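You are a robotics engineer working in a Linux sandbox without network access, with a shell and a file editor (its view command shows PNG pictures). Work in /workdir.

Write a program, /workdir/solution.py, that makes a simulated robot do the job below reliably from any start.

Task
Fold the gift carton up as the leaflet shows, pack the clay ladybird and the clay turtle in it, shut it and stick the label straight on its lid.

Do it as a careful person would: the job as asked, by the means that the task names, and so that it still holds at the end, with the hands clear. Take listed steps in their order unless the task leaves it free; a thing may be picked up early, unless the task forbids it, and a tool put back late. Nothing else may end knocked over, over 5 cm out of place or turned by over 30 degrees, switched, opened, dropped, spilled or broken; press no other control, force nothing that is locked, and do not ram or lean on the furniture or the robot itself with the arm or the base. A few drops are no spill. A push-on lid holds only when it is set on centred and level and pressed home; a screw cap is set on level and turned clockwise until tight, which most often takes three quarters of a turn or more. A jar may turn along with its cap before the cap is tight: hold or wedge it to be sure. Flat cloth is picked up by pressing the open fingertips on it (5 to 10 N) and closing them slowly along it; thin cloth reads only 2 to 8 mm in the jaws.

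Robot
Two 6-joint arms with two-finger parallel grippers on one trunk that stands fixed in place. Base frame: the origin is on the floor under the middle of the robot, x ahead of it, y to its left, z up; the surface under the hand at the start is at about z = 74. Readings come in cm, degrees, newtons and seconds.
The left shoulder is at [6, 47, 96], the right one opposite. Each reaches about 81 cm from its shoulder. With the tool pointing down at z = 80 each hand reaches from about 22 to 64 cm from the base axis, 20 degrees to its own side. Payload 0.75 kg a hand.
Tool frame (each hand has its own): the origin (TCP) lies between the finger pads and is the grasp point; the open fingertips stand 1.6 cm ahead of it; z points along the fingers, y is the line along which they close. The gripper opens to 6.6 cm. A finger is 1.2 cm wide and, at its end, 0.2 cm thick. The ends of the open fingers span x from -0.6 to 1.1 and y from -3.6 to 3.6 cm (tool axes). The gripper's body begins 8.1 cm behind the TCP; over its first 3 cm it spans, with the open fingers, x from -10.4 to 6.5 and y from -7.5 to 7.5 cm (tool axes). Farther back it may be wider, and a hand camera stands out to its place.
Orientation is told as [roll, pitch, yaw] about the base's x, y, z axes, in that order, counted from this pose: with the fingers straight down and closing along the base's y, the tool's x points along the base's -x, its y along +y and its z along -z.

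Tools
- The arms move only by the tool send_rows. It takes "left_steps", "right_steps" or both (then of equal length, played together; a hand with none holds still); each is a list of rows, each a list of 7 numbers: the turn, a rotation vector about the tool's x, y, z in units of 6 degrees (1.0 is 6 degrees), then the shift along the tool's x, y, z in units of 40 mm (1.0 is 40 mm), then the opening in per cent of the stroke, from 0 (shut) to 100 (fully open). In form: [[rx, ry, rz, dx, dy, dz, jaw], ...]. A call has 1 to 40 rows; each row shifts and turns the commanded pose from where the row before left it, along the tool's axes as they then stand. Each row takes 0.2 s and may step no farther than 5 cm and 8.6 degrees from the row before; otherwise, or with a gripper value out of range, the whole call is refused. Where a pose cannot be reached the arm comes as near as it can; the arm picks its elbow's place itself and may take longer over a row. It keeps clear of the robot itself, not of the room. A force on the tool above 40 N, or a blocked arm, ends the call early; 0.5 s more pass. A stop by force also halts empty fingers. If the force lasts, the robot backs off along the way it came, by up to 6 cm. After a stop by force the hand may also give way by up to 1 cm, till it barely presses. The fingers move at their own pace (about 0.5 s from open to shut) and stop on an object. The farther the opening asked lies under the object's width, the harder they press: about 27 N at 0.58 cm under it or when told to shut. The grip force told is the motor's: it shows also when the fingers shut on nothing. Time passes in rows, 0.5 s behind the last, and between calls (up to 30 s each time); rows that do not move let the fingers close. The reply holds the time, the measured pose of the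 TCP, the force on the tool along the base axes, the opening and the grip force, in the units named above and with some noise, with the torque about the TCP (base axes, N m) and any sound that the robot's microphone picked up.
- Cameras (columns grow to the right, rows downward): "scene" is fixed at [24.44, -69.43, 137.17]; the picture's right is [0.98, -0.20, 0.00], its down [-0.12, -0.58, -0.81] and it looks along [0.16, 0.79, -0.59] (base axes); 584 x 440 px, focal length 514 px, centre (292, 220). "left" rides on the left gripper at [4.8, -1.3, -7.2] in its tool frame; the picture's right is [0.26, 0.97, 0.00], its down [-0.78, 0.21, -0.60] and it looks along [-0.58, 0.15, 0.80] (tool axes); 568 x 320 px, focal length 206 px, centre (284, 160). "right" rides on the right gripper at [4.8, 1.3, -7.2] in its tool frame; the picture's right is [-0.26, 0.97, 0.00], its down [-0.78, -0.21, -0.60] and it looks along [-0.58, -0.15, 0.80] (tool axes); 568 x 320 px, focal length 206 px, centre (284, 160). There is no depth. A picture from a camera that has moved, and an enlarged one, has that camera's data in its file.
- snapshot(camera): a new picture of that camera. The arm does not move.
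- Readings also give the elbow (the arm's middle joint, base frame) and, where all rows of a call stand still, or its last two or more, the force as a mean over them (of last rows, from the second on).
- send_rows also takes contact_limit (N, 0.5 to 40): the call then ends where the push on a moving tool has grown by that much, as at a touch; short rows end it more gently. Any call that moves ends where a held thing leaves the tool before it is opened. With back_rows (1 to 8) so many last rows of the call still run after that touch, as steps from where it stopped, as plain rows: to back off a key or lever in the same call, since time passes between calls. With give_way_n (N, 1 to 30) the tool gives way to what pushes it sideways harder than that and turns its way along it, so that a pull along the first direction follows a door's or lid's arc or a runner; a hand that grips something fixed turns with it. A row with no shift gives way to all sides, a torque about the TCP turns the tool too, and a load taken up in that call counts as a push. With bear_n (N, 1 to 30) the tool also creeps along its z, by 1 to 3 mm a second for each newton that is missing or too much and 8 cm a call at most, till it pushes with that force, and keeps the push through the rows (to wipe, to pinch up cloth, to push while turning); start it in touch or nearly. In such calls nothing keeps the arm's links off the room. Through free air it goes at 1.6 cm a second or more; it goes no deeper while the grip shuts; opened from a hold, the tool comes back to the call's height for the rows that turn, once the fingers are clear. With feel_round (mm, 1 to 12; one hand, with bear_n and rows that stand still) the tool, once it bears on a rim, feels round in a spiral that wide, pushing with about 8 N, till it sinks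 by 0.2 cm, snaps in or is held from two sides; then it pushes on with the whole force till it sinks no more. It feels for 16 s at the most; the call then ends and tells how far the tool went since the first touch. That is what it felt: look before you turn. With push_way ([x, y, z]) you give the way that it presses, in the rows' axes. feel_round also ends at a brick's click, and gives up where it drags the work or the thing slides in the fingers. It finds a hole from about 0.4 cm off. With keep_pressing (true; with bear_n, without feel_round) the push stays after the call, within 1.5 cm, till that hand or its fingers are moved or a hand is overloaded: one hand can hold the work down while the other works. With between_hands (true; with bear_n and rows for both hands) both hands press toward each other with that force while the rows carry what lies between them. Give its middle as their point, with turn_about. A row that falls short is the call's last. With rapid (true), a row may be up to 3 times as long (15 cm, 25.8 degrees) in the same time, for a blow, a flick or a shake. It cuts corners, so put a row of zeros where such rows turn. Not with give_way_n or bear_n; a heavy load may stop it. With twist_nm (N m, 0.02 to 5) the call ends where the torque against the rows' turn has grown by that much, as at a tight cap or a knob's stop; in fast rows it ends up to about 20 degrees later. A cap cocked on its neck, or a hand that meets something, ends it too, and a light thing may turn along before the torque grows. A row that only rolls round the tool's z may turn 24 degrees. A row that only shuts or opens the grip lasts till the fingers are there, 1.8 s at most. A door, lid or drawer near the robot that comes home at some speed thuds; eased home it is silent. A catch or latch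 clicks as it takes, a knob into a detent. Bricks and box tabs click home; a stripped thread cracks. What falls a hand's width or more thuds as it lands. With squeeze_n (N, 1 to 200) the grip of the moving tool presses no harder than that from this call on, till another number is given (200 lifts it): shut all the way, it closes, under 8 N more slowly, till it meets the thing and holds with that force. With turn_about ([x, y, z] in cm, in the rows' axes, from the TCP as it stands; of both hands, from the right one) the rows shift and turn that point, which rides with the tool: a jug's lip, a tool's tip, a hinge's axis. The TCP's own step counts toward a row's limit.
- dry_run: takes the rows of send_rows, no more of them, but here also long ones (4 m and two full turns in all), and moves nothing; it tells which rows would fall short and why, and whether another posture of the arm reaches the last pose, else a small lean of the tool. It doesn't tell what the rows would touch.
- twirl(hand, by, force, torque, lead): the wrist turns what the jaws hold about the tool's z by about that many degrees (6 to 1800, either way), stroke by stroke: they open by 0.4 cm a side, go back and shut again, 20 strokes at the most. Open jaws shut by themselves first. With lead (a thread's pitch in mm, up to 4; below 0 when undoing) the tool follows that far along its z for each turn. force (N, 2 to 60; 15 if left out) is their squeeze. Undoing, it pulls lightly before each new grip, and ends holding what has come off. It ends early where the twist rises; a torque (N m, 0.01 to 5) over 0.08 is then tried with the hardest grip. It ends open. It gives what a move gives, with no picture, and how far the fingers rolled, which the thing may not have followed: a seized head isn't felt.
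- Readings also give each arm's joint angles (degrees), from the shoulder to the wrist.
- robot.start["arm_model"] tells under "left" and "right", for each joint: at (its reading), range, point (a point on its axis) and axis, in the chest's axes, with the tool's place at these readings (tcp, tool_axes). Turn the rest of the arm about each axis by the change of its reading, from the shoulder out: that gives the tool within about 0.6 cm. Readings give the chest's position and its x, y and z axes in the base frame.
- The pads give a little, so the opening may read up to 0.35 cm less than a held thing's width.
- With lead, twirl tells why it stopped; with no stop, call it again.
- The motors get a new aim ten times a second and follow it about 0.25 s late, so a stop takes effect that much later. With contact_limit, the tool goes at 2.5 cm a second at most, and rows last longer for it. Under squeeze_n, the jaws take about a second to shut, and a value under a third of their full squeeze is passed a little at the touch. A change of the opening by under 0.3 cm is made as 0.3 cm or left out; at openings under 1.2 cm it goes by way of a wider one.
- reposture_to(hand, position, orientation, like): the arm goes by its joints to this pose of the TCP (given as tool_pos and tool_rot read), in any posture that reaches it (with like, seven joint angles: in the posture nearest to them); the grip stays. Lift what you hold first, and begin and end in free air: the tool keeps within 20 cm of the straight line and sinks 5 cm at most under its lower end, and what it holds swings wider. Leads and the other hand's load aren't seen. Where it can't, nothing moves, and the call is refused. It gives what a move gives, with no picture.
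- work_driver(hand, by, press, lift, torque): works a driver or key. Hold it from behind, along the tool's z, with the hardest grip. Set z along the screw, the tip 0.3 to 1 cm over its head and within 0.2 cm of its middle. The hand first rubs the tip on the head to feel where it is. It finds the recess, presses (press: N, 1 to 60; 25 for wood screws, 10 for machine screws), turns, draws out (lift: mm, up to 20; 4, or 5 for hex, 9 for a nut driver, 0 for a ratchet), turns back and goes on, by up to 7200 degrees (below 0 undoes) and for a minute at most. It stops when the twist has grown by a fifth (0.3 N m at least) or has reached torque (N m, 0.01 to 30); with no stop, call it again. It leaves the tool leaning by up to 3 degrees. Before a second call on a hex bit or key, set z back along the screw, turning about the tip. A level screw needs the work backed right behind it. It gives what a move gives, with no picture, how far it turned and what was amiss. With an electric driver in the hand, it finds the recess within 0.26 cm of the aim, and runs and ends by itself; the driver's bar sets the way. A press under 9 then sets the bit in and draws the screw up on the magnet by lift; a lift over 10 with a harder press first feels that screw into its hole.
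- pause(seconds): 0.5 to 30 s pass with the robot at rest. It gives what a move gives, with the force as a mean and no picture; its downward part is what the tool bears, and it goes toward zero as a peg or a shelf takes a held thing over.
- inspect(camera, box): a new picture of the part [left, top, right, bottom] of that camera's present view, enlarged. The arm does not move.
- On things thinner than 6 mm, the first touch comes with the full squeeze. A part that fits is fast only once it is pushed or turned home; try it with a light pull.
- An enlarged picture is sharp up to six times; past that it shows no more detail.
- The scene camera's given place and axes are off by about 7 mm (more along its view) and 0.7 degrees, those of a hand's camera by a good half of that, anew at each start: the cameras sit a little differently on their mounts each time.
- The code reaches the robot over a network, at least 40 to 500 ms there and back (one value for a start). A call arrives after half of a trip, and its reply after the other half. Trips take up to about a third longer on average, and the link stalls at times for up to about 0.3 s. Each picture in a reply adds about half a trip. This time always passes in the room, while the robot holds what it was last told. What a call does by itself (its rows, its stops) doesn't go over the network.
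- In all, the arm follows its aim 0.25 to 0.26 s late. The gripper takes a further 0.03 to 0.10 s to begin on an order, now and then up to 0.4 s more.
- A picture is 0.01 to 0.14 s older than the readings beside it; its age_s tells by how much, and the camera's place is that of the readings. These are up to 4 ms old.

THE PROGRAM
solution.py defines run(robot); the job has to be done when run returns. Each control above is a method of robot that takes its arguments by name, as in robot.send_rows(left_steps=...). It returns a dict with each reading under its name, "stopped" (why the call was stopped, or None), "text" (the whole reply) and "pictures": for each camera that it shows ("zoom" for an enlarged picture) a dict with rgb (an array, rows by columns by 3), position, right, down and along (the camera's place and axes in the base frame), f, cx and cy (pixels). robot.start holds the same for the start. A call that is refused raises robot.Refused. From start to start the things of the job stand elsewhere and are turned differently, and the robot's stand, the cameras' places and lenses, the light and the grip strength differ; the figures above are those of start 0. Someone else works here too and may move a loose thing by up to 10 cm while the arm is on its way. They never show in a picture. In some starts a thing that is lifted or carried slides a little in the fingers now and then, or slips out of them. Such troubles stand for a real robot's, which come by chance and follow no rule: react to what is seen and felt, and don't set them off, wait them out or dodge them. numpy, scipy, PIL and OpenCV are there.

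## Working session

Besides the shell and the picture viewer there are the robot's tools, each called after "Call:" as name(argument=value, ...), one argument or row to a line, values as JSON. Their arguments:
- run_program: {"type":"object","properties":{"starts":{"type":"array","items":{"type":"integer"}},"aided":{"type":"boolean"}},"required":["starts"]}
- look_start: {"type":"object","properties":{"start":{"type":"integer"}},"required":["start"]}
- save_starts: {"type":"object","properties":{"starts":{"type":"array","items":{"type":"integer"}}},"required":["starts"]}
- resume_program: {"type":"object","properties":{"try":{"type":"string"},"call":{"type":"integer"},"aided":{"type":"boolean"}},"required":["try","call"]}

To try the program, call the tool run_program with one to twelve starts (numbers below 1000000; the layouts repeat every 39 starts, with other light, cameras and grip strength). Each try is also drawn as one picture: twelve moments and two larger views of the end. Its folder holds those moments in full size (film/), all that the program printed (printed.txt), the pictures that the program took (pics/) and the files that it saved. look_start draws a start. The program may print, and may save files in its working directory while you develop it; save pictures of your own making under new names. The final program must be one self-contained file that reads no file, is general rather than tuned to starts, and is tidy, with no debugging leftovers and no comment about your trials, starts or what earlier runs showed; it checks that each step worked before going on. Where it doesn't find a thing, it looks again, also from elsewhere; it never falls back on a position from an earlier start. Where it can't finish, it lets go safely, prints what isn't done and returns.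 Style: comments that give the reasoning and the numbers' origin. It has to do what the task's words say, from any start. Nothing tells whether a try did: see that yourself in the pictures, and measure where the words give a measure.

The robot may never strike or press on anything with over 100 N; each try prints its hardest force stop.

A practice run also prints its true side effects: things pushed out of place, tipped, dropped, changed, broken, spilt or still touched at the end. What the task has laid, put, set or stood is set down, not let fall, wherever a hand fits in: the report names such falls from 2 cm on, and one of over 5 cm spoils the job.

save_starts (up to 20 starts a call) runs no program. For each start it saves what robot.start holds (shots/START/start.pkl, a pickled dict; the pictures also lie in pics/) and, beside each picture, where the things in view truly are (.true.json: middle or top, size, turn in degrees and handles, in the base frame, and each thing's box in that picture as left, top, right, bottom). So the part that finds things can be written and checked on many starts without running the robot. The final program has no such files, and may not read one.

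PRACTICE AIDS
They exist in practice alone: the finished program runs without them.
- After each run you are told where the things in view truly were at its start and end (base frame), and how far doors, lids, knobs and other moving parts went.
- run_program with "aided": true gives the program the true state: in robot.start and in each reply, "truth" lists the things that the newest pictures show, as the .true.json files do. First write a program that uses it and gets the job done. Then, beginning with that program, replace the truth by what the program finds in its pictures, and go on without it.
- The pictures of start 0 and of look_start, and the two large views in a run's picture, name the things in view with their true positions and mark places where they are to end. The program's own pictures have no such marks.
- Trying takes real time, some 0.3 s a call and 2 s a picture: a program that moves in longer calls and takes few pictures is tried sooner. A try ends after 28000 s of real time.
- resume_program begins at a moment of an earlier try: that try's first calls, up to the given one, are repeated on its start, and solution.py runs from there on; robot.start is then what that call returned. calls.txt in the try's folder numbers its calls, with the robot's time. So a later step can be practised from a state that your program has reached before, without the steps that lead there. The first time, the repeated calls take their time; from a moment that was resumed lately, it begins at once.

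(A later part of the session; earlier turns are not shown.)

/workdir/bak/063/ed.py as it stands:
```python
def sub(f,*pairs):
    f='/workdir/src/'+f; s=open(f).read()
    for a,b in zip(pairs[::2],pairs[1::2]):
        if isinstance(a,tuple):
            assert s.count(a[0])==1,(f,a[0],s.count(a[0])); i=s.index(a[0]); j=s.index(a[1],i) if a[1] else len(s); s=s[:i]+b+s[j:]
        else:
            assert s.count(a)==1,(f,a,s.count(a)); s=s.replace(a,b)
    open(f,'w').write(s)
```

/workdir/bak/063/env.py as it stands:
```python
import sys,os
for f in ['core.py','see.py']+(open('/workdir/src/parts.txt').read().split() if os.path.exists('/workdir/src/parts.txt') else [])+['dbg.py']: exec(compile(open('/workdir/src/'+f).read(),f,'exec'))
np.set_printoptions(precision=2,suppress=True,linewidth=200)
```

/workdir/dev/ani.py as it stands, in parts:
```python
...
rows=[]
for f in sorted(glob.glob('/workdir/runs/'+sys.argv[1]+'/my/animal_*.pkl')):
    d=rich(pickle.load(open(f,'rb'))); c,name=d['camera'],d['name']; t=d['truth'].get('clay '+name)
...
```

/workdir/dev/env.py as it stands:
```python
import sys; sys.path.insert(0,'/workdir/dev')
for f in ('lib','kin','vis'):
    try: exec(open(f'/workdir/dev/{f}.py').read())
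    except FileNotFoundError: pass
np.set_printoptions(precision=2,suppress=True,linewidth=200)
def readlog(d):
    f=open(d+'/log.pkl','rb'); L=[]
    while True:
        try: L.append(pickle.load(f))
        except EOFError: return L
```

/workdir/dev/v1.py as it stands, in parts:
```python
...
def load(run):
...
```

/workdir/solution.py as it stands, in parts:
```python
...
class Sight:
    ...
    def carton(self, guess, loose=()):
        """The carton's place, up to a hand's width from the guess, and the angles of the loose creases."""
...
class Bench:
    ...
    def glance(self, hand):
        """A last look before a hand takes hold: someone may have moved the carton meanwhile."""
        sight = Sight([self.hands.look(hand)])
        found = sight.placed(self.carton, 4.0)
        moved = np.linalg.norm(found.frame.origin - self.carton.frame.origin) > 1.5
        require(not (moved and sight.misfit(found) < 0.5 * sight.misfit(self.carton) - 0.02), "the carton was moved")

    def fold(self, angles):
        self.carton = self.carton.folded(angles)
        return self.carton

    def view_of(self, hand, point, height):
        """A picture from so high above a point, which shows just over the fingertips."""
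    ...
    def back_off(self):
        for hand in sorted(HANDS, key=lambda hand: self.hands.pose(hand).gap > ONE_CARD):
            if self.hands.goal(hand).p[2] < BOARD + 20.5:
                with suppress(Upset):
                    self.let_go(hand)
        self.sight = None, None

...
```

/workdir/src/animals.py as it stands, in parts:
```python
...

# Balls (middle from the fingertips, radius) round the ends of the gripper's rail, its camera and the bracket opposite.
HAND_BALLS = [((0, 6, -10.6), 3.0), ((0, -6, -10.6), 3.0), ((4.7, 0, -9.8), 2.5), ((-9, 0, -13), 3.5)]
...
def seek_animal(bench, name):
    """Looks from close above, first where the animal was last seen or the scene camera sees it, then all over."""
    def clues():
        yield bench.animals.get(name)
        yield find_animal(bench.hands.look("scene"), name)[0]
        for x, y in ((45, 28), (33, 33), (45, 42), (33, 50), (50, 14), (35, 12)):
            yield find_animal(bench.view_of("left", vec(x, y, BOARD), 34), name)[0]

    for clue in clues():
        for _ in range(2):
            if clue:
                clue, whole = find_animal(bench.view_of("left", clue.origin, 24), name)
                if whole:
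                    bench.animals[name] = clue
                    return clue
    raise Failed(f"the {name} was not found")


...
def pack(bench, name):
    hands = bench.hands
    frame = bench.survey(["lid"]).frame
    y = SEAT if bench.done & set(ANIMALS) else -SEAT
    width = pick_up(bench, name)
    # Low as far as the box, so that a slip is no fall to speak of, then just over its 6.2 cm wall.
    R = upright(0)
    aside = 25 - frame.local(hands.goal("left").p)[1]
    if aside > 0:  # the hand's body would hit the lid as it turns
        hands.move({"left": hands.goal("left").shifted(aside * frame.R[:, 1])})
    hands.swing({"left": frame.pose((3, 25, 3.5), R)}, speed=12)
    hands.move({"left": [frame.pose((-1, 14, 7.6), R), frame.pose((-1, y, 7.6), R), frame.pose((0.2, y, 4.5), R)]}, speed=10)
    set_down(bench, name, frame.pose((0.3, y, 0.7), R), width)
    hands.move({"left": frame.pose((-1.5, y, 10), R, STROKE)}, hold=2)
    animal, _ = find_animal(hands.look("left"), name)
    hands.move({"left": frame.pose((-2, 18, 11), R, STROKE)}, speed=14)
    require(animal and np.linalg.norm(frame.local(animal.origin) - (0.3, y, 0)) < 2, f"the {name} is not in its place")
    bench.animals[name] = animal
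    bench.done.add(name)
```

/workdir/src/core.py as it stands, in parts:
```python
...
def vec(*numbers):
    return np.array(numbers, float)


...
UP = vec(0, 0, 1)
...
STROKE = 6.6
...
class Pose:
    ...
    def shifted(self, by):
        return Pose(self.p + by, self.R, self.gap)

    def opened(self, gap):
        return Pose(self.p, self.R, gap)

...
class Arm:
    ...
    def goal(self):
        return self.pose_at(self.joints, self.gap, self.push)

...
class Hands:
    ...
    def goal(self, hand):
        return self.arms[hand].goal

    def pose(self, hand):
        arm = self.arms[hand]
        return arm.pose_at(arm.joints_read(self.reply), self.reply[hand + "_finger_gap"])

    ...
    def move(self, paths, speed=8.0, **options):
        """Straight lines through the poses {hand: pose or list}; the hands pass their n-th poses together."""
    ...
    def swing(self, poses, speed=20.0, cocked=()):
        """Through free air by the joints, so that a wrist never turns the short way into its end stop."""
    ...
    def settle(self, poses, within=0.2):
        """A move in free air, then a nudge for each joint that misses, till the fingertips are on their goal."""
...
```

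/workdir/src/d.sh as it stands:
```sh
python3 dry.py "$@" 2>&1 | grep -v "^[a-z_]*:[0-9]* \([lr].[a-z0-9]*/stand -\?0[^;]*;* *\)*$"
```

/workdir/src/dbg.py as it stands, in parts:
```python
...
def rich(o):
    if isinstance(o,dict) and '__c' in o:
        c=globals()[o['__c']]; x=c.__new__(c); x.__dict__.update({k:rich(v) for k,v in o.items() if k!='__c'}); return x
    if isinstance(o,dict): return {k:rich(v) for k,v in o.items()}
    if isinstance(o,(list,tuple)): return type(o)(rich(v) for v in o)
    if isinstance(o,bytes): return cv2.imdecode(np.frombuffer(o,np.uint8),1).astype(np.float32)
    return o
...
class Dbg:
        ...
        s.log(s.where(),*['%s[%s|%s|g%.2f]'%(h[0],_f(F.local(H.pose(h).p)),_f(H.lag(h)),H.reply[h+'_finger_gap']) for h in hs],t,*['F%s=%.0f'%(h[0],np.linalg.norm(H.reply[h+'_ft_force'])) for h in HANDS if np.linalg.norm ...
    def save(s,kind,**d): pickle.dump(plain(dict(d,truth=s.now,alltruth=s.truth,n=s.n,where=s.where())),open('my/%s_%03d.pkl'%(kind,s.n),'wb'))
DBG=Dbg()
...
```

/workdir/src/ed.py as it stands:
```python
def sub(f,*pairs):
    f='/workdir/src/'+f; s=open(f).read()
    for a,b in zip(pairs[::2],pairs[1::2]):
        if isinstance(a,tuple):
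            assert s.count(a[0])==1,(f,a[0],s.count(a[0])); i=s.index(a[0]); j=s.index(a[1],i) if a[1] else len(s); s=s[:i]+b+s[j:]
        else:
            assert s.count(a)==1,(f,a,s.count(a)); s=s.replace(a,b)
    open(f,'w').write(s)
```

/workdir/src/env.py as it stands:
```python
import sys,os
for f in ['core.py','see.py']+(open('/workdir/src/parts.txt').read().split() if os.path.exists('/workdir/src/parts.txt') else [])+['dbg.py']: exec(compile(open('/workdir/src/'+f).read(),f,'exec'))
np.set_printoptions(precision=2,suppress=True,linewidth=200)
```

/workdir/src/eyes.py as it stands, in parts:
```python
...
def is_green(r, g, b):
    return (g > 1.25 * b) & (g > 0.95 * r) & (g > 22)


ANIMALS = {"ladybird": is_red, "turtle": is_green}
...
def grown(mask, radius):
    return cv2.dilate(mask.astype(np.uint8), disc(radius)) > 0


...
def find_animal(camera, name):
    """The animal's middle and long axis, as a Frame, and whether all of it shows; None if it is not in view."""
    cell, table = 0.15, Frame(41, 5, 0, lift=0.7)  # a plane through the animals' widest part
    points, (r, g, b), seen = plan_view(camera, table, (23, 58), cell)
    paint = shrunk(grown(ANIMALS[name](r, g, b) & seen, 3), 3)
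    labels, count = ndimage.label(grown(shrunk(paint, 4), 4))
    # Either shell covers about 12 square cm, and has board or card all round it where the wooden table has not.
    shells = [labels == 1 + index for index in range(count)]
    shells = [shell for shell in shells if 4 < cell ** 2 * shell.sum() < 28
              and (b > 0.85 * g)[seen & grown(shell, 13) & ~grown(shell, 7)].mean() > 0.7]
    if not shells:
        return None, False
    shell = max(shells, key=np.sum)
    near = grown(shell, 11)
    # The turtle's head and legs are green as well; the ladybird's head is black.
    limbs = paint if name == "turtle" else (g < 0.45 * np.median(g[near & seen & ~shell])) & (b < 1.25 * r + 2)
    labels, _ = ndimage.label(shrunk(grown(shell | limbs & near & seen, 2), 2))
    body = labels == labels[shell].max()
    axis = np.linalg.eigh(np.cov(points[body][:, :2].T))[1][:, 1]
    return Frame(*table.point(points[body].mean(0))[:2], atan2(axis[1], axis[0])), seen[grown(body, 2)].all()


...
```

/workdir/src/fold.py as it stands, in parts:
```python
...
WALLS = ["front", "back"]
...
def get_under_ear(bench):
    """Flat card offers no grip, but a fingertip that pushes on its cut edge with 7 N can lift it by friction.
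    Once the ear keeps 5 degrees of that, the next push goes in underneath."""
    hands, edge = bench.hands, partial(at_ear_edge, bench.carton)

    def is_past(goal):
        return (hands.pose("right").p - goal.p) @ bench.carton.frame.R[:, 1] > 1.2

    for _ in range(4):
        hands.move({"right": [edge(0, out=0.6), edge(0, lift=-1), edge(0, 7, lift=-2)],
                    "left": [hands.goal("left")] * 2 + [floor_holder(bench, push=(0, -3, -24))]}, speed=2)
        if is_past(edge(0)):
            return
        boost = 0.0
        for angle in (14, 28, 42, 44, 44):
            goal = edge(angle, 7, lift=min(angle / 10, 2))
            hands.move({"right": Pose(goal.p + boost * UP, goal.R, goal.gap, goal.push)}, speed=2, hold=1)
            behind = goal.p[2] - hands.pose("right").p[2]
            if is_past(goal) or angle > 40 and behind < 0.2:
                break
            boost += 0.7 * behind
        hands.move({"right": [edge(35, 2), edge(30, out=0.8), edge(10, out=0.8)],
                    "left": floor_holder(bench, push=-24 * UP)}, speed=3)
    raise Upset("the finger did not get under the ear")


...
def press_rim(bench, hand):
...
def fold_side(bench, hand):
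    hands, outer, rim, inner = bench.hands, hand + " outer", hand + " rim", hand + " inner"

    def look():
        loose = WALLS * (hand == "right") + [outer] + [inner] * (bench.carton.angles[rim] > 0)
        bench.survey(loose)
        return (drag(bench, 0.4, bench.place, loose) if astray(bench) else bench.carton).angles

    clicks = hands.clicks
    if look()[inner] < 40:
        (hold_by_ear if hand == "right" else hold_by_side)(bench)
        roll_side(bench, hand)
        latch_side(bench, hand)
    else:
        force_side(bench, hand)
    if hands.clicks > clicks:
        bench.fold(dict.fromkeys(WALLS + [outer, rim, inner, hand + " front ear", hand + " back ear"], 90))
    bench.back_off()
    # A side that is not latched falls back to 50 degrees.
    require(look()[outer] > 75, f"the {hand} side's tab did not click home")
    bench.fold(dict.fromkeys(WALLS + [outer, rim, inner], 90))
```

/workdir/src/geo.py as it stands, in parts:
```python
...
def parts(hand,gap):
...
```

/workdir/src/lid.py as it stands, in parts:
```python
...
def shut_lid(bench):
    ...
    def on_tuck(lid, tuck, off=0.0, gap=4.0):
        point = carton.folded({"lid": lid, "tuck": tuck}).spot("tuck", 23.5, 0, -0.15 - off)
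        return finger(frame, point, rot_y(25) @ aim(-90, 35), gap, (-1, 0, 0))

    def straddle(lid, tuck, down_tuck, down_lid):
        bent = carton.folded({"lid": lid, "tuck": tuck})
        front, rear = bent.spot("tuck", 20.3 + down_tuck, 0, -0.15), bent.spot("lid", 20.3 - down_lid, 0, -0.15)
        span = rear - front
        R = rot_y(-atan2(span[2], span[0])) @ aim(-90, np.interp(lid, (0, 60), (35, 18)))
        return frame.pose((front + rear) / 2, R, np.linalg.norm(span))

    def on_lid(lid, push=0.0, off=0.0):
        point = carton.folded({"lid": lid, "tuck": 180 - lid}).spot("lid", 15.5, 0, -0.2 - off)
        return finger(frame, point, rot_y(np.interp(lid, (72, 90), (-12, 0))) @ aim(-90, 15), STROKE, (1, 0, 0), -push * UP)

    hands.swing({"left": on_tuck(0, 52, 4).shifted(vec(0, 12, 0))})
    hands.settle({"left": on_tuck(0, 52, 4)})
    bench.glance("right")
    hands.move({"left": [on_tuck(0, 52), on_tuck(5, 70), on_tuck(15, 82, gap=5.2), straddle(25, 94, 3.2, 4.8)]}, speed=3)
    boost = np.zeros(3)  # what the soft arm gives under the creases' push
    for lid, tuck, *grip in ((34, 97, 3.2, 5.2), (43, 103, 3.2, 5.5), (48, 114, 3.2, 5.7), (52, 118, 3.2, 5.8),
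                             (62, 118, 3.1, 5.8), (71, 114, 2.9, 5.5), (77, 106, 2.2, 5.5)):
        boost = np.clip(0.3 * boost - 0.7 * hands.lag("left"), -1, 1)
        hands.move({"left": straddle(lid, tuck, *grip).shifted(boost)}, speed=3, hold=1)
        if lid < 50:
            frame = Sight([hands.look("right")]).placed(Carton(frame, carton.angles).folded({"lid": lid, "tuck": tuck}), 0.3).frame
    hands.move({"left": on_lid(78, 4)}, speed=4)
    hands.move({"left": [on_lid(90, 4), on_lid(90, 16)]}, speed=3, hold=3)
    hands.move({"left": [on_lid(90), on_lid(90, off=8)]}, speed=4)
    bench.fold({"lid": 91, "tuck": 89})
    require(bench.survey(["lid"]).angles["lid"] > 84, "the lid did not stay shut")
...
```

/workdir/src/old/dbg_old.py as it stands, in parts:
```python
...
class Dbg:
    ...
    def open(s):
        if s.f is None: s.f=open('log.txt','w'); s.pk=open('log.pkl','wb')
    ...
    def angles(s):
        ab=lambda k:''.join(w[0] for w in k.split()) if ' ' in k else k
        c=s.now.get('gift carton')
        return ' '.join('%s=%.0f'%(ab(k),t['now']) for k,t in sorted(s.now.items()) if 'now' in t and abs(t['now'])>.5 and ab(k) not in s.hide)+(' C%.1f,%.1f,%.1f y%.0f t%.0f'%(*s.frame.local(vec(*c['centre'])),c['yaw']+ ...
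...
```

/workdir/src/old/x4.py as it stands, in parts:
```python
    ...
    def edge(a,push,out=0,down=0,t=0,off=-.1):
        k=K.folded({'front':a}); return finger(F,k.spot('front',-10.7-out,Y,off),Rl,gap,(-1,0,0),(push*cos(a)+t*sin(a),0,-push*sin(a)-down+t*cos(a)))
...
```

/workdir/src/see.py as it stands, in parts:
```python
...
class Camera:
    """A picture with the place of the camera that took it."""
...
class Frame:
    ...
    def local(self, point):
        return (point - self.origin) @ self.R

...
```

```bash
cd /workdir; cat > dev/ani2.py <<'E'
import sys,glob,pickle; sys.path.insert(0,'/workdir/src')
import env; from env import *
def test(tag):
    E={n:[] for n in ANIMALS}; bad=[]
    for f,d in D:
        c,name=d['camera'],d['name']; t=d['truth'].get('clay '+name) or d['alltruth'].get('clay '+name)
        F,whole=env.find_animal(c,name)
        if F is None:
            if d['truth'].get('clay '+name): bad.append((f,'none',c.joints is None))
            continue
        if not t: continue
        e=np.r_[F.origin[:2]-t['centre'][:2],(F.yaw-t.get('yaw',0)+90)%180-90]
        if np.linalg.norm(e[:2])>2.5: bad.append((f,e.round(1),c.joints is None))
        elif whole and c.joints is not None: E[name].append(e)
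    for n in E: print(tag,n,len(E[n]),np.sqrt(np.mean(np.square(E[n]),0)),abs(np.array(E[n])).max(0))
    print(len(bad),[b for b in bad if not b[2] or not isinstance(b[1],str)])
D=[(f[14:].replace('/my/animal',''),rich(pickle.load(open(f,'rb')))) for f in sorted(glob.glob('/workdir/runs/'+sys.argv[1]+'/my/animal_*.pkl'))]
test('now')
E
python3 dev/ani2.py '06[23]*'; cd src; PYTHONPATH=.:$PYTHONPATH python3 - <<'E'
from ed import sub
sub('eyes.py','(g > 1.25 * b) & (g > 0.95 * r)','(g > 1.5 * b) & (g > 0.95 * r)',
('    # Either shell covers about','    if not shells'),'''    shells = [labels == 1 + index for index in range(count)]
    shells = [shell for shell in shells if 4 < cell ** 2 * shell.sum() < 30]  # square cm, from half hidden to seen aslant
''',
'    shell = max(shells, key=np.sum)\n','''    # Of several, the one with most board or card round it: the table's wood has less blue than either.
    shell = max(shells, key=lambda shell: ((b > 0.85 * g) & seen & grown(shell, 13) & ~grown(shell, 7)).sum())
''')
E
cd ..; python3 dev/ani2.py '06[23]*'; python3 - <<'E'
import sys,glob,pickle,json; sys.path.insert(0,'/workdir/src')
import env; from env import *
LAY=pickle.load(open('/workdir/dev/lay.pkl','rb')); miss=0
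for s in range(39):
    st=pickle.load(open('/workdir/shots/%d/start.pkl'%s,'rb'))
    for k,p in st['pictures'].items():
        for n in ANIMALS:
            F,w=find_animal(Camera(p),n)
            if F is None: miss+=k=='scene'; continue
            t=LAY[s].get('clay '+n)
            if t and np.linalg.norm(F.origin[:2]-t['centre'][:2])>5: print(s,k,n,F.numbers,t['centre'])
print('scene misses',miss)
E
```

```text
now ladybird 85 [0.51 0.2  3.75] [ 1.44  0.42 13.37]
now turtle 80 [0.49 0.31 3.18] [ 1.22  0.69 16.2 ]
13 [('062_start0_034.pkl', 'none', False), ('062_start22_210.pkl', 'none', False), ('062_start22_216.pkl', 'none', False), ('062_start9_232.pkl', 'none', False), ('063_start13_026.pkl', array([  2.6,   1.3, -14. ]), True), ('063_start27_035.pkl', 'none', False)]
now ladybird 85 [0.51 0.2  3.75] [ 1.44  0.42 13.37]
now turtle 80 [0.49 0.31 3.25] [ 1.21  0.71 16.41]
13 [('062_start0_034.pkl', 'none', False), ('062_start22_210.pkl', 'none', False), ('062_start22_216.pkl', 'none', False), ('062_start9_232.pkl', 'none', False), ('063_start13_026.pkl', array([  2.6,   1.3, -14. ]), True), ('063_start27_035.pkl', 'none', False)]
16 right ladybird [  45.61   31.69 -154.05    0.      0.  ] [44.2, 37.4, 75.5]
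scene misses 6
```

```bash
cd /workdir/src; PYTHONPATH=.:$PYTHONPATH python3 - <<'E'
from ed import sub
sub('fold.py','''    bench.fold(dict.fromkeys(WALLS + [outer, rim, inner], 90))
''','''    bench.fold(dict.fromkeys(WALLS + [outer, rim, inner], 90))
    if hands.clicks == clicks:  # the tab has caught, but is not home yet
        press_rim(bench, hand)
        bench.back_off()
''','''    for _ in range(4):
        hands.move({"right": [edge(0, out=0.6)''','''    for _ in range(7):
        hands.move({"right": [edge(0, out=0.6)''')
sub('animals.py',('# Balls (middle','SEAT ='),'''# Balls (middle from the fingertips, radius) round the gripper's camera, the bracket opposite, its rail and its fingers.
HAND_BALLS = [((4.7, 0, -9.8), 2.5), ((-9, 0, -13), 3.5)]
HAND_BALLS += [((0, s * y, z), radius) for s in (1, -1) for y, z, radius in ((6, -10.6, 3), (4.5, -5, 1.8), (3.7, -2, 1))]
''',
'''                clue, whole = find_animal(bench.view_of("left", clue.origin, 24), name)
''','''                by_lid = bench.carton.angles["back"] > 25 and abs(bench.carton.frame.local(clue.origin)[1]) < 18
                clue, whole = find_animal(bench.view_of("left", clue.origin, 34 if by_lid else 24), name)
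''',
('    aside = 25 -','    hands.swing({"left": frame.pose((3, 25'),'''    here = hands.goal("left")
    aside = 25 - frame.local(here.p)[1]
    if aside > 0:  # the hand's body would hit the lid as it turns; an animal that slipped may lie behind a wall
        here = here.shifted(4.4 * UP * (aside > 15))
        hands.move({"left": [here, here.shifted(aside * frame.R[:, 1])]})
''')
sub('lid.py',('    hands.swing({"left": on_tuck(0, 52, 4)','        boost = np.clip'),'''    lid, tuck = carton.angles["lid"], carton.angles["tuck"]
    if lid < 25:
        ready = on_tuck(0, 52, 4)
        way = [on_tuck(0, 52), on_tuck(5, 70), on_tuck(15, 82, gap=5.2), straddle(25, 94, 3.2, 4.8)]
    else:  # it has been down once and has sprung half open
        way = [straddle(lid, tuck, 2.6, 4.2).opened(STROKE), straddle(lid - 10, 90, 3.2, 5)]
        ready = way[0].shifted(6 * UP)
    hands.swing({"left": ready.shifted(vec(0, 12, 0))})
    hands.settle({"left": ready})
    bench.glance("right")
    hands.move({"left": way}, speed=3)
    boost = np.zeros(3)  # what the soft arm gives under the creases' push
    for lid, tuck, *grip in ((34, 97, 3.2, 5.2), (43, 105, 3.2, 5.5), (47, 116, 3.2, 5.7), (51, 120, 3.2, 5.8),
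                             (62, 119, 3.1, 5.8), (71, 114, 2.9, 5.5), (77, 106, 2.2, 5.5)):
''')
E
./d.sh 0 3 4 9 27 2>&1 | cut -c1-220 | tail -40
cat > final.sh <<'E'
#!/bin/bash
cd /workdir/src; cat core.py see.py $(cat parts.txt) > ../solution.py; python3 -m py_compile ../solution.py
E
chmod +x final.sh; ./final.sh
```

```text
pick_up:74 l.f+/stand 0.4@0; l.rail/stand 0.2@0
fold_ear:181 l.rail/stand 0.5@0x4; r.rail/stand 0.4@4x5; r.rail/feeder -0.1@4
fold_ear:182 l.rail/stand 0.1@4x5; r.rail/stand 0.3@0x5; r.rail/feeder 0.3@4; r.wrist/feeder 0.6@4
roll_side:274 l.rail/r.rail 0.2@9x5
roll_side:277 l.rail/r.rail 0.2@4x5
let_go:113 l.rail/r.rail 0.4@9x5; r.d405/feeder -0.5@4
force_side:324 l.f+/r.f+ 0.2@4x5; l.f+/r.f- 0.6@4x5; l.f-/r.f- 0.2@0x5
force_side:326 l.f+/r.f+ 0.2@4x5; l.f+/r.f- 0.6@4x5; l.f-/r.f- 0.2@4x5
force_side:327 l.f+/r.f+ 0.6@4x5; l.f-/r.f- 0.6@27x5
peel_label:189 r.wrist/stand -0.4@9x3; r.f+/feeder 0.5@27x5; r.f+/label 0.2@27x5; r.f-/label -0.0@4x5
peel_label:193 r.f+/feeder 0.6@0x5; r.f+/label 0.1@4x5; r.f-/feeder 0.6@0x5; r.f-/label -0.5@4x5; r.wrist/stand 0.0@9x3
roll_side:269 l q5 -11.0@4x2
roll_side:270 l q5 -24.1@4x3
drag:147 l.f+/carton 0.2@4x3
drag:148 l.rail/r.f+ 0.4@4x2
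survey:49<force_side:309 l.f+/carton 0.6@4x3
hold_by_ear:342 r.rail/label 0.6@9
hold_by_ear:343 r.f-/label 0.5@9; r.rail/label 0.6@9
force_side:323 l.rail/r.f+ 0.6@27
t 912.9000000000005
```

Call:
run_program(
  starts=[41,44,45,46,47,49,51,53,54,55],
)

```text
start 41: the program ran to its end; ended at 933 s after 373 calls; force stops 0; side effects: gift label is still touched; picture: runs/064_start41/film.png
truly, at the start (base frame, cm): gift carton middle [33.2, -2.0, 74.7], turned -90.0 degrees; clay ladybird middle [47.2, 24.2, 75.5], turned 162.0 degrees; gift carton inside top [33.6, -2.0, 74.9], turned -90.0 degrees; clay turtle middle [36.4, 30.0, 75.5], turned 124.0 degrees; label middle [43.5, -34.1, 82.1], turned -90.0 degrees; gift carton left inner wall middle [33.3, 15.7, 74.7], turned to -0.0 degrees (shut 90.0, open 0.0); gift carton left wall top middle [33.3, 12.5, 74.7], turned to -0.0 degrees (shut 90.0, open 0.0); gift carton left back ear middle [40.9, 8.0, 74.7], turned to 0.0 degrees (shut 90.0, open 0.0); gift carton left outer wall middle [33.2, 9.3, 74.7], turned to 0.0 degrees (shut 90.0, open 0.0); gift carton left lid wing middle [48.8, 7.2, 74.7], turned to 0.0 degrees (shut 90.0, open 0.0); gift carton left front ear middle [25.5, 8.1, 74.7], turned to -0.0 degrees (shut 90.0, open 0.0); gift carton back wall middle [41.0, -2.1, 74.7], turned to -0.0 degrees (shut 90.0, open 0.0); blue craft board middle [40.7, -2.1, 74.3], turned -90.0 degrees; gift carton lid middle [48.7, -2.1, 74.7], turned to -0.0 degrees (shut 90.0, open 0.0); gift carton front wall middle [25.4, -2.0, 74.7], turned to 0.0 degrees (shut 90.0, open 0.0); gift carton right front ear middle [25.4, -12.1, 74.7], turned to -0.0 degrees (shut 90.0, open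 0.0)
truly, at the end (base frame, cm): label middle [34.0, -34.8, 98.3], turned 31.0 degrees; gift carton left wall top middle [37.8, 12.9, 80.6], turned to 93.9 degrees (shut 90.0, open 0.0); gift carton left outer wall middle [37.7, 13.2, 77.7], turned to 89.5 degrees (shut 90.0, open 0.0); gift carton left lid wing middle [38.1, 11.7, 78.3], turned to 101.9 degrees (shut 90.0, open 0.0); gift carton left inner wall middle [37.8, 12.5, 77.7], turned to 85.4 degrees (shut 90.0, open 0.0); gift carton lid middle [39.3, 5.0, 80.4], turned to 91.5 degrees (shut 90.0, open 0.0); gift carton back wall middle [44.0, 5.9, 77.7], turned to 91.3 degrees (shut 90.0, open 0.0); label feeder middle [48.0, -34.1, 78.3], turned -90.0 degrees; gift carton front wall middle [34.4, 4.1, 77.7], turned to 89.1 degrees (shut 90.0, open 0.0); gift carton right wall top middle [40.7, -2.9, 80.6], turned to 93.7 degrees (shut 90.0, open 0.0); gift carton right inner wall middle [40.6, -2.5, 77.7], turned to 85.6 degrees (shut 90.0, open 0.0); blue craft board middle [40.6, -2.0, 74.3], turned -90.0 degrees
truly, parts that move: gift carton left inner wall turns from 90 (shut) to 0 (open) degrees: -0 at the start, -0 to 109.5 on the way, 85.4 at the end; gift carton left wall top turns from 90 (shut) to 0 (open) degrees: -0 at the start, -0 to 98.7 on the way, 93.9 at the end; gift carton left back ear turns from 90 (shut) to 0 (open) degrees: 0 at the start, -8.5 to 172 on the way, 89.4 at the end; gift carton left outer wall turns from 90 (shut) to 0 (open) degrees: 0 at the start, -0.8 to 90.6 on the way, 89.5 at the end; gift carton left lid wing turns from 90 (shut) to 0 (open) degrees: 0 at the start, -4.7 to 172 on the way, 101.9 at the end; gift carton left front ear turns from 90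 (shut) to 0 (open) degrees: -0 at the start, -4.3 to 172 on the way, 89.4 at the end; gift carton back wall turns from 90 (shut) to 0 (open) degrees: -0 at the start, -0 to 136.2 on the way, 91.3 at the end; gift carton lid turns from 90 (shut) to 0 (open) degrees: -0 at the start, -10.3 to 91.5 on the way, 91.5 at the end
Stopped: the label was not found on its feeder. Not done: stick the label on, see that the label is straight.

start 44: the program ran to its end; ended at 1003 s after 363 calls; force stops 0; side effects: none; picture: runs/064_start44/film.png
truly, at the start (base frame, cm): gift carton middle [29.0, 3.0, 74.7], turned -90.0 degrees; clay ladybird middle [38.1, 26.7, 75.5], turned -131.0 degrees; gift carton inside top [29.4, 3.0, 74.9], turned -90.0 degrees; clay turtle middle [49.6, 28.2, 75.5], turned 53.0 degrees; label middle [39.5, -29.0, 82.1], turned -90.0 degrees; gift carton right back ear middle [36.7, -7.1, 74.7], turned to 0.0 degrees (shut 90.0, open 0.0); gift carton right outer wall middle [29.0, -8.3, 74.7], turned to 0.0 degrees (shut 90.0, open 0.0); gift carton right wall top middle [29.0, -11.6, 74.7], turned to -0.0 degrees (shut 90.0, open 0.0); gift carton back wall middle [36.9, 3.0, 74.7], turned to -0.0 degrees (shut 90.0, open 0.0); gift carton right lid wing middle [44.5, -6.3, 74.7], turned to 0.0 degrees (shut 90.0, open 0.0); blue craft board middle [36.5, 3.0, 74.3], turned -90.0 degrees; gift carton right inner wall middle [29.0, -14.8, 74.7], turned to -0.0 degrees (shut 90.0, open 0.0); gift carton lid middle [44.5, 3.0, 74.7], turned to -0.0 degrees (shut 90.0, open 0.0); gift carton right front ear middle [21.3, -7.1, 74.7], turned to -0.0 degrees (shut 90.0, open 0.0); gift carton front wall middle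 [21.2, 3.0, 74.7], turned to 0.0 degrees (shut 90.0, open 0.0); gift carton left back ear middle [36.7, 13.1, 74.7], turned to 0.0 degrees (shut 90.0, open 0.0)
truly, at the end (base frame, cm): gift carton inside top [38.9, 5.2, 74.9], turned -79.0 degrees; label middle [38.9, 3.2, 80.6], turned -79.0 degrees; gift carton lid middle [38.5, 5.1, 80.4], turned to 91.5 degrees (shut 90.0, open 0.0); gift carton left wall top middle [36.9, 12.9, 80.6], turned to 94.4 degrees (shut 90.0, open 0.0); gift carton right wall top middle [40.0, -2.8, 80.6], turned to 93.8 degrees (shut 90.0, open 0.0); gift carton back wall middle [43.2, 6.0, 77.7], turned to 91.3 degrees (shut 90.0, open 0.0); gift carton left lid wing middle [37.3, 11.8, 78.3], turned to 100.8 degrees (shut 90.0, open 0.0); gift carton right lid wing middle [39.9, -1.6, 78.3], turned to 100.8 degrees (shut 90.0, open 0.0); gift carton tuck flap middle [33.9, 4.2, 77.6], turned to 88.1 degrees (shut 90.0, open 0.0); gift carton front wall middle [33.6, 4.1, 77.7], turned to 89.1 degrees (shut 90.0, open 0.0); gift carton left inner wall middle [37.0, 12.6, 77.7], turned to 84.9 degrees (shut 90.0, open 0.0); gift carton right inner wall middle [40.0, -2.4, 77.7], turned to 85.4 degrees (shut 90.0, open 0.0); gift carton left outer wall middle [36.8, 13.3, 77.7], turned to 89.6 degrees (shut 90.0, open 0.0); gift carton right outer wall middle [40.1, -3.1, 77.7], turned to 89.6 degrees (shut 90.0, open 0.0); blue craft board middle [36.4, 3.0, 74.3], turned -90.0 degrees; label feeder middle [44.1, -29.0, 78.3], turned -90.0 degrees
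truly, parts that move: gift carton right back ear turns from 90 (shut) to 0 (open) degrees: 0 at the start, -3.6 to 172 on the way, 89.8 at the end; gift carton right outer wall turns from 90 (shut) to 0 (open) degrees: 0 at the start, -4.8 to 91.2 on the way, 89.6 at the end; gift carton right wall top turns from 90 (shut) to 0 (open) degrees: -0 at the start, -0 to 95.4 on the way, 93.8 at the end; gift carton back wall turns from 90 (shut) to 0 (open) degrees: -0 at the start, -0 to 137.4 on the way, 91.3 at the end; gift carton right lid wing turns from 90 (shut) to 0 (open) degrees: 0 at the start, -1.3 to 172 on the way, 100.8 at the end; gift carton right inner wall turns from 90 (shut) to 0 (open) degrees: -0 at the start, -0 to 110.4 on the way, 85.4 at the end; gift carton lid turns from 90 (shut) to 0 (open) degrees: -0 at the start, -12.5 to 91.5 on the way, 91.5 at the end; gift carton right front ear turns from 90 (shut) to 0 (open) degrees: -0 at the start, -1.2 to 172 on the way, 89.9 at the end
Done.

start 45: the program ran to its end; ended at 1024 s after 381 calls; force stops 0; side effects: none; picture: runs/064_start45/film.png
truly, at the start (base frame, cm): gift carton middle [33.3, 1.5, 74.7], turned -91.0 degrees; clay ladybird middle [50.2, 31.4, 75.5], turned 91.0 degrees; gift carton inside top [33.7, 1.5, 74.9], turned -91.0 degrees; clay turtle middle [44.6, 20.6, 75.5], turned 161.0 degrees; label middle [43.6, -30.6, 82.1], turned -91.0 degrees; gift carton right outer wall middle [33.2, -9.8, 74.7], turned to 0.0 degrees (shut 90.0, open 0.0); gift carton right wall top middle [33.2, -13.0, 74.7], turned to -0.0 degrees (shut 90.0, open 0.0); gift carton right back ear middle [40.9, -8.6, 74.7], turned to 0.0 degrees (shut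 90.0, open 0.0); gift carton right inner wall middle [33.2, -16.2, 74.7], turned to -0.0 degrees (shut 90.0, open 0.0); gift carton back wall middle [41.2, 1.5, 74.7], turned to -0.0 degrees (shut 90.0, open 0.0); blue craft board middle [40.8, 1.5, 74.3], turned -91.0 degrees; gift carton front wall middle [25.5, 1.6, 74.7], turned to 0.0 degrees (shut 90.0, open 0.0); gift carton right lid wing middle [48.8, -7.9, 74.7], turned to 0.0 degrees (shut 90.0, open 0.0); gift carton lid middle [48.9, 1.4, 74.7], turned to -0.0 degrees (shut 90.0, open 0.0); gift carton left inner wall middle [33.5, 19.3, 74.7], turned to -0.0 degrees (shut 90.0, open 0.0); gift carton left wall top middle [33.5, 16.1, 74.7], turned to -0.0 degrees (shut 90.0, open 0.0)
truly, at the end (base frame, cm): gift carton inside top [38.6, 6.3, 74.9], turned -79.0 degrees; label middle [38.4, 4.0, 80.6], turned -79.0 degrees; gift carton lid middle [38.2, 6.2, 80.4], turned to 91.5 degrees (shut 90.0, open 0.0); gift carton right wall top middle [39.7, -1.7, 80.6], turned to 93.7 degrees (shut 90.0, open 0.0); gift carton left wall top middle [36.6, 14.1, 80.6], turned to 93.8 degrees (shut 90.0, open 0.0); gift carton back wall middle [42.9, 7.1, 77.7], turned to 91.3 degrees (shut 90.0, open 0.0); gift carton right lid wing middle [39.6, -0.4, 78.3], turned to 101.4 degrees (shut 90.0, open 0.0); gift carton left lid wing middle [37.0, 12.9, 78.3], turned to 101.4 degrees (shut 90.0, open 0.0); gift carton tuck flap middle [33.6, 5.3, 77.6], turned to 88.1 degrees (shut 90.0, open 0.0); gift carton front wall middle [33.3, 5.2, 77.7], turned to 89.2 degrees (shut 90.0, open 0.0); gift carton right inner wall middle [39.6, -1.3, 77.7], turned to 85.6 degrees (shut 90.0, open 0.0); gift carton left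 inner wall middle [36.7, 13.7, 77.7], turned to 85.5 degrees (shut 90.0, open 0.0); gift carton right outer wall middle [39.8, -2.0, 77.7], turned to 89.6 degrees (shut 90.0, open 0.0); gift carton left outer wall middle [36.6, 14.4, 77.7], turned to 89.5 degrees (shut 90.0, open 0.0); blue craft board middle [40.8, 1.5, 74.3], turned -91.0 degrees; label feeder middle [48.1, -30.6, 78.3], turned -91.0 degrees
truly, parts that move: gift carton right outer wall turns from 90 (shut) to 0 (open) degrees: 0 at the start, -5.3 to 90.5 on the way, 89.6 at the end; gift carton right wall top turns from 90 (shut) to 0 (open) degrees: -0 at the start, -0 to 95.5 on the way, 93.7 at the end; gift carton right back ear turns from 90 (shut) to 0 (open) degrees: 0 at the start, -2 to 172 on the way, 89.6 at the end; gift carton right inner wall turns from 90 (shut) to 0 (open) degrees: -0 at the start, -0 to 110.3 on the way, 85.6 at the end; gift carton back wall turns from 90 (shut) to 0 (open) degrees: -0 at the start, -0 to 136.6 on the way, 91.3 at the end; gift carton front wall turns from 90 (shut) to 0 (open) degrees: 0 at the start, 0 to 138.5 on the way, 89.2 at the end; gift carton right lid wing turns from 90 (shut) to 0 (open) degrees: 0 at the start, -1.6 to 172 on the way, 101.4 at the end; gift carton lid turns from 90 (shut) to 0 (open) degrees: -0 at the start, -9 to 91.5 on the way, 91.5 at the end
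Done.

start 46: the program ran to its end; ended at 941 s after 376 calls; force stops 0; side effects: none; picture: runs/064_start46/film.png
truly, at the start (base frame, cm): gift carton middle [34.0, -2.0, 74.7], turned -90.0 degrees; clay ladybird middle [55.7, 30.5, 75.5], turned -11.0 degrees; gift carton inside top [34.4, -2.0, 74.9], turned -90.0 degrees; clay turtle middle [42.9, 20.2, 75.5], turned 55.0 degrees; label middle [44.5, -34.0, 82.1], turned -90.0 degrees; gift carton right outer wall middle [34.0, -13.3, 74.7], turned to 0.0 degrees (shut 90.0, open 0.0); gift carton right wall top middle [34.0, -16.6, 74.7], turned to -0.0 degrees (shut 90.0, open 0.0); gift carton right inner wall middle [34.0, -19.8, 74.7], turned to -0.0 degrees (shut 90.0, open 0.0); gift carton right front ear middle [26.3, -12.1, 74.7], turned to -0.0 degrees (shut 90.0, open 0.0); gift carton right back ear middle [41.7, -12.1, 74.7], turned to 0.0 degrees (shut 90.0, open 0.0); gift carton front wall middle [26.2, -2.0, 74.7], turned to 0.0 degrees (shut 90.0, open 0.0); gift carton back wall middle [41.9, -2.0, 74.7], turned to -0.0 degrees (shut 90.0, open 0.0); blue craft board middle [41.5, -2.0, 74.3], turned -90.0 degrees; gift carton left wall top middle [34.0, 12.6, 74.7], turned to -0.0 degrees (shut 90.0, open 0.0); gift carton left outer wall middle [34.0, 9.3, 74.7], turned to 0.0 degrees (shut 90.0, open 0.0); gift carton left inner wall middle [34.0, 15.8, 74.7], turned to -0.0 degrees (shut 90.0, open 0.0)
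truly, at the end (base frame, cm): gift carton inside top [39.0, 5.8, 74.9], turned -79.0 degrees; label middle [39.0, 3.8, 80.6], turned -79.0 degrees; gift carton lid middle [38.6, 5.7, 80.4], turned to 91.5 degrees (shut 90.0, open 0.0); gift carton right wall top middle [40.1, -2.2, 80.6], turned to 93.8 degrees (shut 90.0, open 0.0); gift carton left wall top middle [37.0, 13.5, 80.6], turned to 93.8 degrees (shut 90.0, open 0.0); gift carton back wall middle [43.3, 6.6, 77.7], turned to 91.3 degrees (shut 90.0, open 0.0); gift carton right lid wing middle [40.0, -1.0, 78.3], turned to 100.1 degrees (shut 90.0, open 0.0); gift carton tuck flap middle [34.0, 4.8, 77.6], turned to 88.1 degrees (shut 90.0, open 0.0); gift carton front wall middle [33.7, 4.7, 77.7], turned to 89.1 degrees (shut 90.0, open 0.0); gift carton right inner wall middle [40.1, -1.8, 77.7], turned to 85.5 degrees (shut 90.0, open 0.0); gift carton left inner wall middle [37.1, 13.2, 77.7], turned to 85.5 degrees (shut 90.0, open 0.0); gift carton right outer wall middle [40.2, -2.5, 77.7], turned to 89.6 degrees (shut 90.0, open 0.0); gift carton left outer wall middle [36.9, 13.9, 77.7], turned to 89.5 degrees (shut 90.0, open 0.0); blue craft board middle [41.4, -2.0, 74.3], turned -90.0 degrees; label feeder middle [49.1, -34.0, 78.3], turned -90.0 degrees; leaflet middle [76.6, 2.4, 87.3], turned -91.0 degrees
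truly, parts that move: gift carton right outer wall turns from 90 (shut) to 0 (open) degrees: 0 at the start, -4.4 to 90.7 on the way, 89.6 at the end; gift carton right wall top turns from 90 (shut) to 0 (open) degrees: -0 at the start, -0 to 95.2 on the way, 93.8 at the end; gift carton right inner wall turns from 90 (shut) to 0 (open) degrees: -0 at the start, -0 to 110 on the way, 85.5 at the end; gift carton right front ear turns from 90 (shut) to 0 (open) degrees: -0 at the start, -1.2 to 172 on the way, 89.9 at the end; gift carton right back ear turns from 90 (shut) to 0 (open) degrees: 0 at the start, -3.6 to 172 on the way, 90 at the end; gift carton front wall turns from 90 (shut) to 0 (open) degrees: 0 at the start, 0 to 137.8 on the way, 89.1 at the end; gift carton back wall turns from 90 (shut) to 0 (open) degrees: -0 at the start, -0 to 137.5 on the way, 91.3 at the end; gift carton left wall top turns from 90 (shut) to 0 (open) degrees: -0 at the start, -0.2 to 98.8 on the way, 93.8 at the end
Done.

start 47: the program ran to its end; ended at 1010 s after 387 calls; force stops 1, the hardest at 40 N; side effects: none; picture: runs/064_start47/film.png
truly, at the start (base frame, cm): gift carton middle [33.7, 5.8, 74.7], turned -90.0 degrees; clay ladybird middle [53.0, 28.3, 75.5], turned 159.0 degrees; gift carton inside top [34.1, 5.8, 74.9], turned -90.0 degrees; clay turtle middle [42.0, 32.2, 75.5], turned -28.0 degrees; label middle [44.3, -26.2, 82.1], turned -90.0 degrees; gift carton right outer wall middle [33.7, -5.5, 74.7], turned to 0.0 degrees (shut 90.0, open 0.0); gift carton right wall top middle [33.7, -8.8, 74.7], turned to -0.0 degrees (shut 90.0, open 0.0); gift carton right back ear middle [41.4, -4.3, 74.7], turned to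 0.0 degrees (shut 90.0, open 0.0); gift carton right front ear middle [26.0, -4.4, 74.7], turned to -0.0 degrees (shut 90.0, open 0.0); gift carton right inner wall middle [33.7, -12.0, 74.7], turned to -0.0 degrees (shut 90.0, open 0.0); gift carton back wall middle [41.5, 5.8, 74.7], turned to -0.0 degrees (shut 90.0, open 0.0); blue craft board middle [41.2, 5.8, 74.3], turned -90.0 degrees; gift carton front wall middle [25.8, 5.8, 74.7], turned to 0.0 degrees (shut 90.0, open 0.0); gift carton right lid wing middle [49.2, -3.5, 74.7], turned to 0.0 degrees (shut 90.0, open 0.0); gift carton lid middle [49.2, 5.8, 74.7], turned to -0.0 degrees (shut 90.0, open 0.0); gift carton left inner wall middle [33.6, 23.6, 74.7], turned to -0.0 degrees (shut 90.0, open 0.0)
truly, at the end (base frame, cm): gift carton inside top [37.8, 7.7, 74.9], turned -80.0 degrees; label middle [37.7, 5.4, 80.6], turned -80.0 degrees; gift carton lid middle [37.5, 7.7, 80.4], turned to 91.5 degrees (shut 90.0, open 0.0); gift carton left wall top middle [36.1, 15.6, 80.6], turned to 93.8 degrees (shut 90.0, open 0.0); gift carton right wall top middle [38.8, -0.2, 80.6], turned to 93.9 degrees (shut 90.0, open 0.0); gift carton back wall middle [42.2, 8.5, 77.7], turned to 91.3 degrees (shut 90.0, open 0.0); gift carton right lid wing middle [38.7, 1.0, 78.3], turned to 100.9 degrees (shut 90.0, open 0.0); gift carton tuck flap middle [32.9, 6.9, 77.6], turned to 88.1 degrees (shut 90.0, open 0.0); gift carton front wall middle [32.6, 6.8, 77.7], turned to 89.2 degrees (shut 90.0, open 0.0); gift carton left inner wall middle [36.2, 15.2, 77.7], turned to 85.5 degrees (shut 90.0, open 0.0); gift carton right inner wall middle [38.7, 0.1, 77.7], turned to 85.4 degrees (shut 90.0, open 0.0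); gift carton left outer wall middle [36.1, 15.9, 77.7], turned to 89.6 degrees (shut 90.0, open 0.0); gift carton right outer wall middle [38.8, -0.6, 77.7], turned to 89.6 degrees (shut 90.0, open 0.0); blue craft board middle [41.1, 5.8, 74.3], turned -90.0 degrees; label feeder middle [48.8, -26.2, 78.3], turned -90.0 degrees; leaflet middle [76.1, 1.8, 87.3], turned -89.0 degrees
truly, parts that move: gift carton right outer wall turns from 90 (shut) to 0 (open) degrees: 0 at the start, -5.1 to 91.3 on the way, 89.6 at the end; gift carton right wall top turns from 90 (shut) to 0 (open) degrees: -0 at the start, -0 to 95.5 on the way, 93.9 at the end; gift carton right back ear turns from 90 (shut) to 0 (open) degrees: 0 at the start, 0 to 172 on the way, 89.6 at the end; gift carton right front ear turns from 90 (shut) to 0 (open) degrees: -0 at the start, -1.3 to 172 on the way, 89.6 at the end; gift carton right inner wall turns from 90 (shut) to 0 (open) degrees: -0 at the start, -0 to 110.2 on the way, 85.4 at the end; gift carton back wall turns from 90 (shut) to 0 (open) degrees: -0 at the start, -0 to 135.3 on the way, 91.3 at the end; gift carton front wall turns from 90 (shut) to 0 (open) degrees: 0 at the start, 0 to 137.9 on the way, 89.2 at the end; gift carton right lid wing turns from 90 (shut) to 0 (open) degrees: 0 at the start, -2 to 172 on the way, 100.9 at the end
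Done.

start 49: the program ran to its end; ended at 962 s after 381 calls; force stops 0; side effects: none; picture: runs/064_start49/film.png
truly, at the start (base frame, cm): gift carton middle [28.4, 1.7, 74.7], turned -90.0 degrees; clay ladybird middle [43.5, 30.1, 75.5], turned 177.0 degrees; gift carton inside top [28.8, 1.7, 74.9], turned -90.0 degrees; clay turtle middle [35.8, 29.7, 75.5], turned 96.0 degrees; label middle [39.2, -30.3, 82.1], turned -90.0 degrees; gift carton left inner wall middle [28.3, 19.5, 74.7], turned to -0.0 degrees (shut 90.0, open 0.0); gift carton left wall top middle [28.3, 16.3, 74.7], turned to -0.0 degrees (shut 90.0, open 0.0); gift carton left back ear middle [36.1, 11.8, 74.7], turned to 0.0 degrees (shut 90.0, open 0.0); gift carton right back ear middle [36.2, -8.4, 74.7], turned to 0.0 degrees (shut 90.0, open 0.0); gift carton right wall top middle [28.5, -12.9, 74.7], turned to -0.0 degrees (shut 90.0, open 0.0); gift carton right outer wall middle [28.5, -9.6, 74.7], turned to 0.0 degrees (shut 90.0, open 0.0); gift carton left outer wall middle [28.4, 13.0, 74.7], turned to 0.0 degrees (shut 90.0, open 0.0); gift carton right inner wall middle [28.6, -16.1, 74.7], turned to -0.0 degrees (shut 90.0, open 0.0); gift carton left lid wing middle [43.9, 11.1, 74.7], turned to 0.0 degrees (shut 90.0, open 0.0); gift carton right lid wing middle [44.0, -7.6, 74.7], turned to 0.0 degrees (shut 90.0, open 0.0); gift carton right front ear middle [20.8, -8.5, 74.7], turned to -0.0 degrees (shut 90.0, open 0.0)
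truly, at the end (base frame, cm): gift carton inside top [39.6, 5.3, 74.9], turned -80.0 degrees; label middle [39.7, 3.0, 80.6], turned -79.0 degrees; gift carton lid middle [39.2, 5.2, 80.4], turned to 91.5 degrees (shut 90.0, open 0.0); gift carton left wall top middle [37.7, 13.1, 80.6], turned to 94.4 degrees (shut 90.0, open 0.0); gift carton right wall top middle [40.6, -2.7, 80.6], turned to 93.7 degrees (shut 90.0, open 0.0); gift carton back wall middle [43.9, 6.1, 77.7], turned to 91.3 degrees (shut 90.0, open 0.0); gift carton left lid wing middle [38.1, 11.9, 78.3], turned to 100.7 degrees (shut 90.0, open 0.0); gift carton right lid wing middle [40.5, -1.4, 78.3], turned to 100.7 degrees (shut 90.0, open 0.0); gift carton front wall middle [34.3, 4.4, 77.7], turned to 89.1 degrees (shut 90.0, open 0.0); gift carton left inner wall middle [37.8, 12.7, 77.7], turned to 84.8 degrees (shut 90.0, open 0.0); gift carton right inner wall middle [40.5, -2.3, 77.7], turned to 85.6 degrees (shut 90.0, open 0.0); gift carton left outer wall middle [37.7, 13.4, 77.7], turned to 89.6 degrees (shut 90.0, open 0.0); gift carton right outer wall middle [40.6, -3.0, 77.7], turned to 89.6 degrees (shut 90.0, open 0.0); blue craft board middle [35.9, 1.7, 74.3], turned -90.0 degrees; label feeder middle [43.7, -30.2, 78.3], turned -90.0 degrees; leaflet middle [70.9, 0.5, 87.3], turned -89.0 degrees
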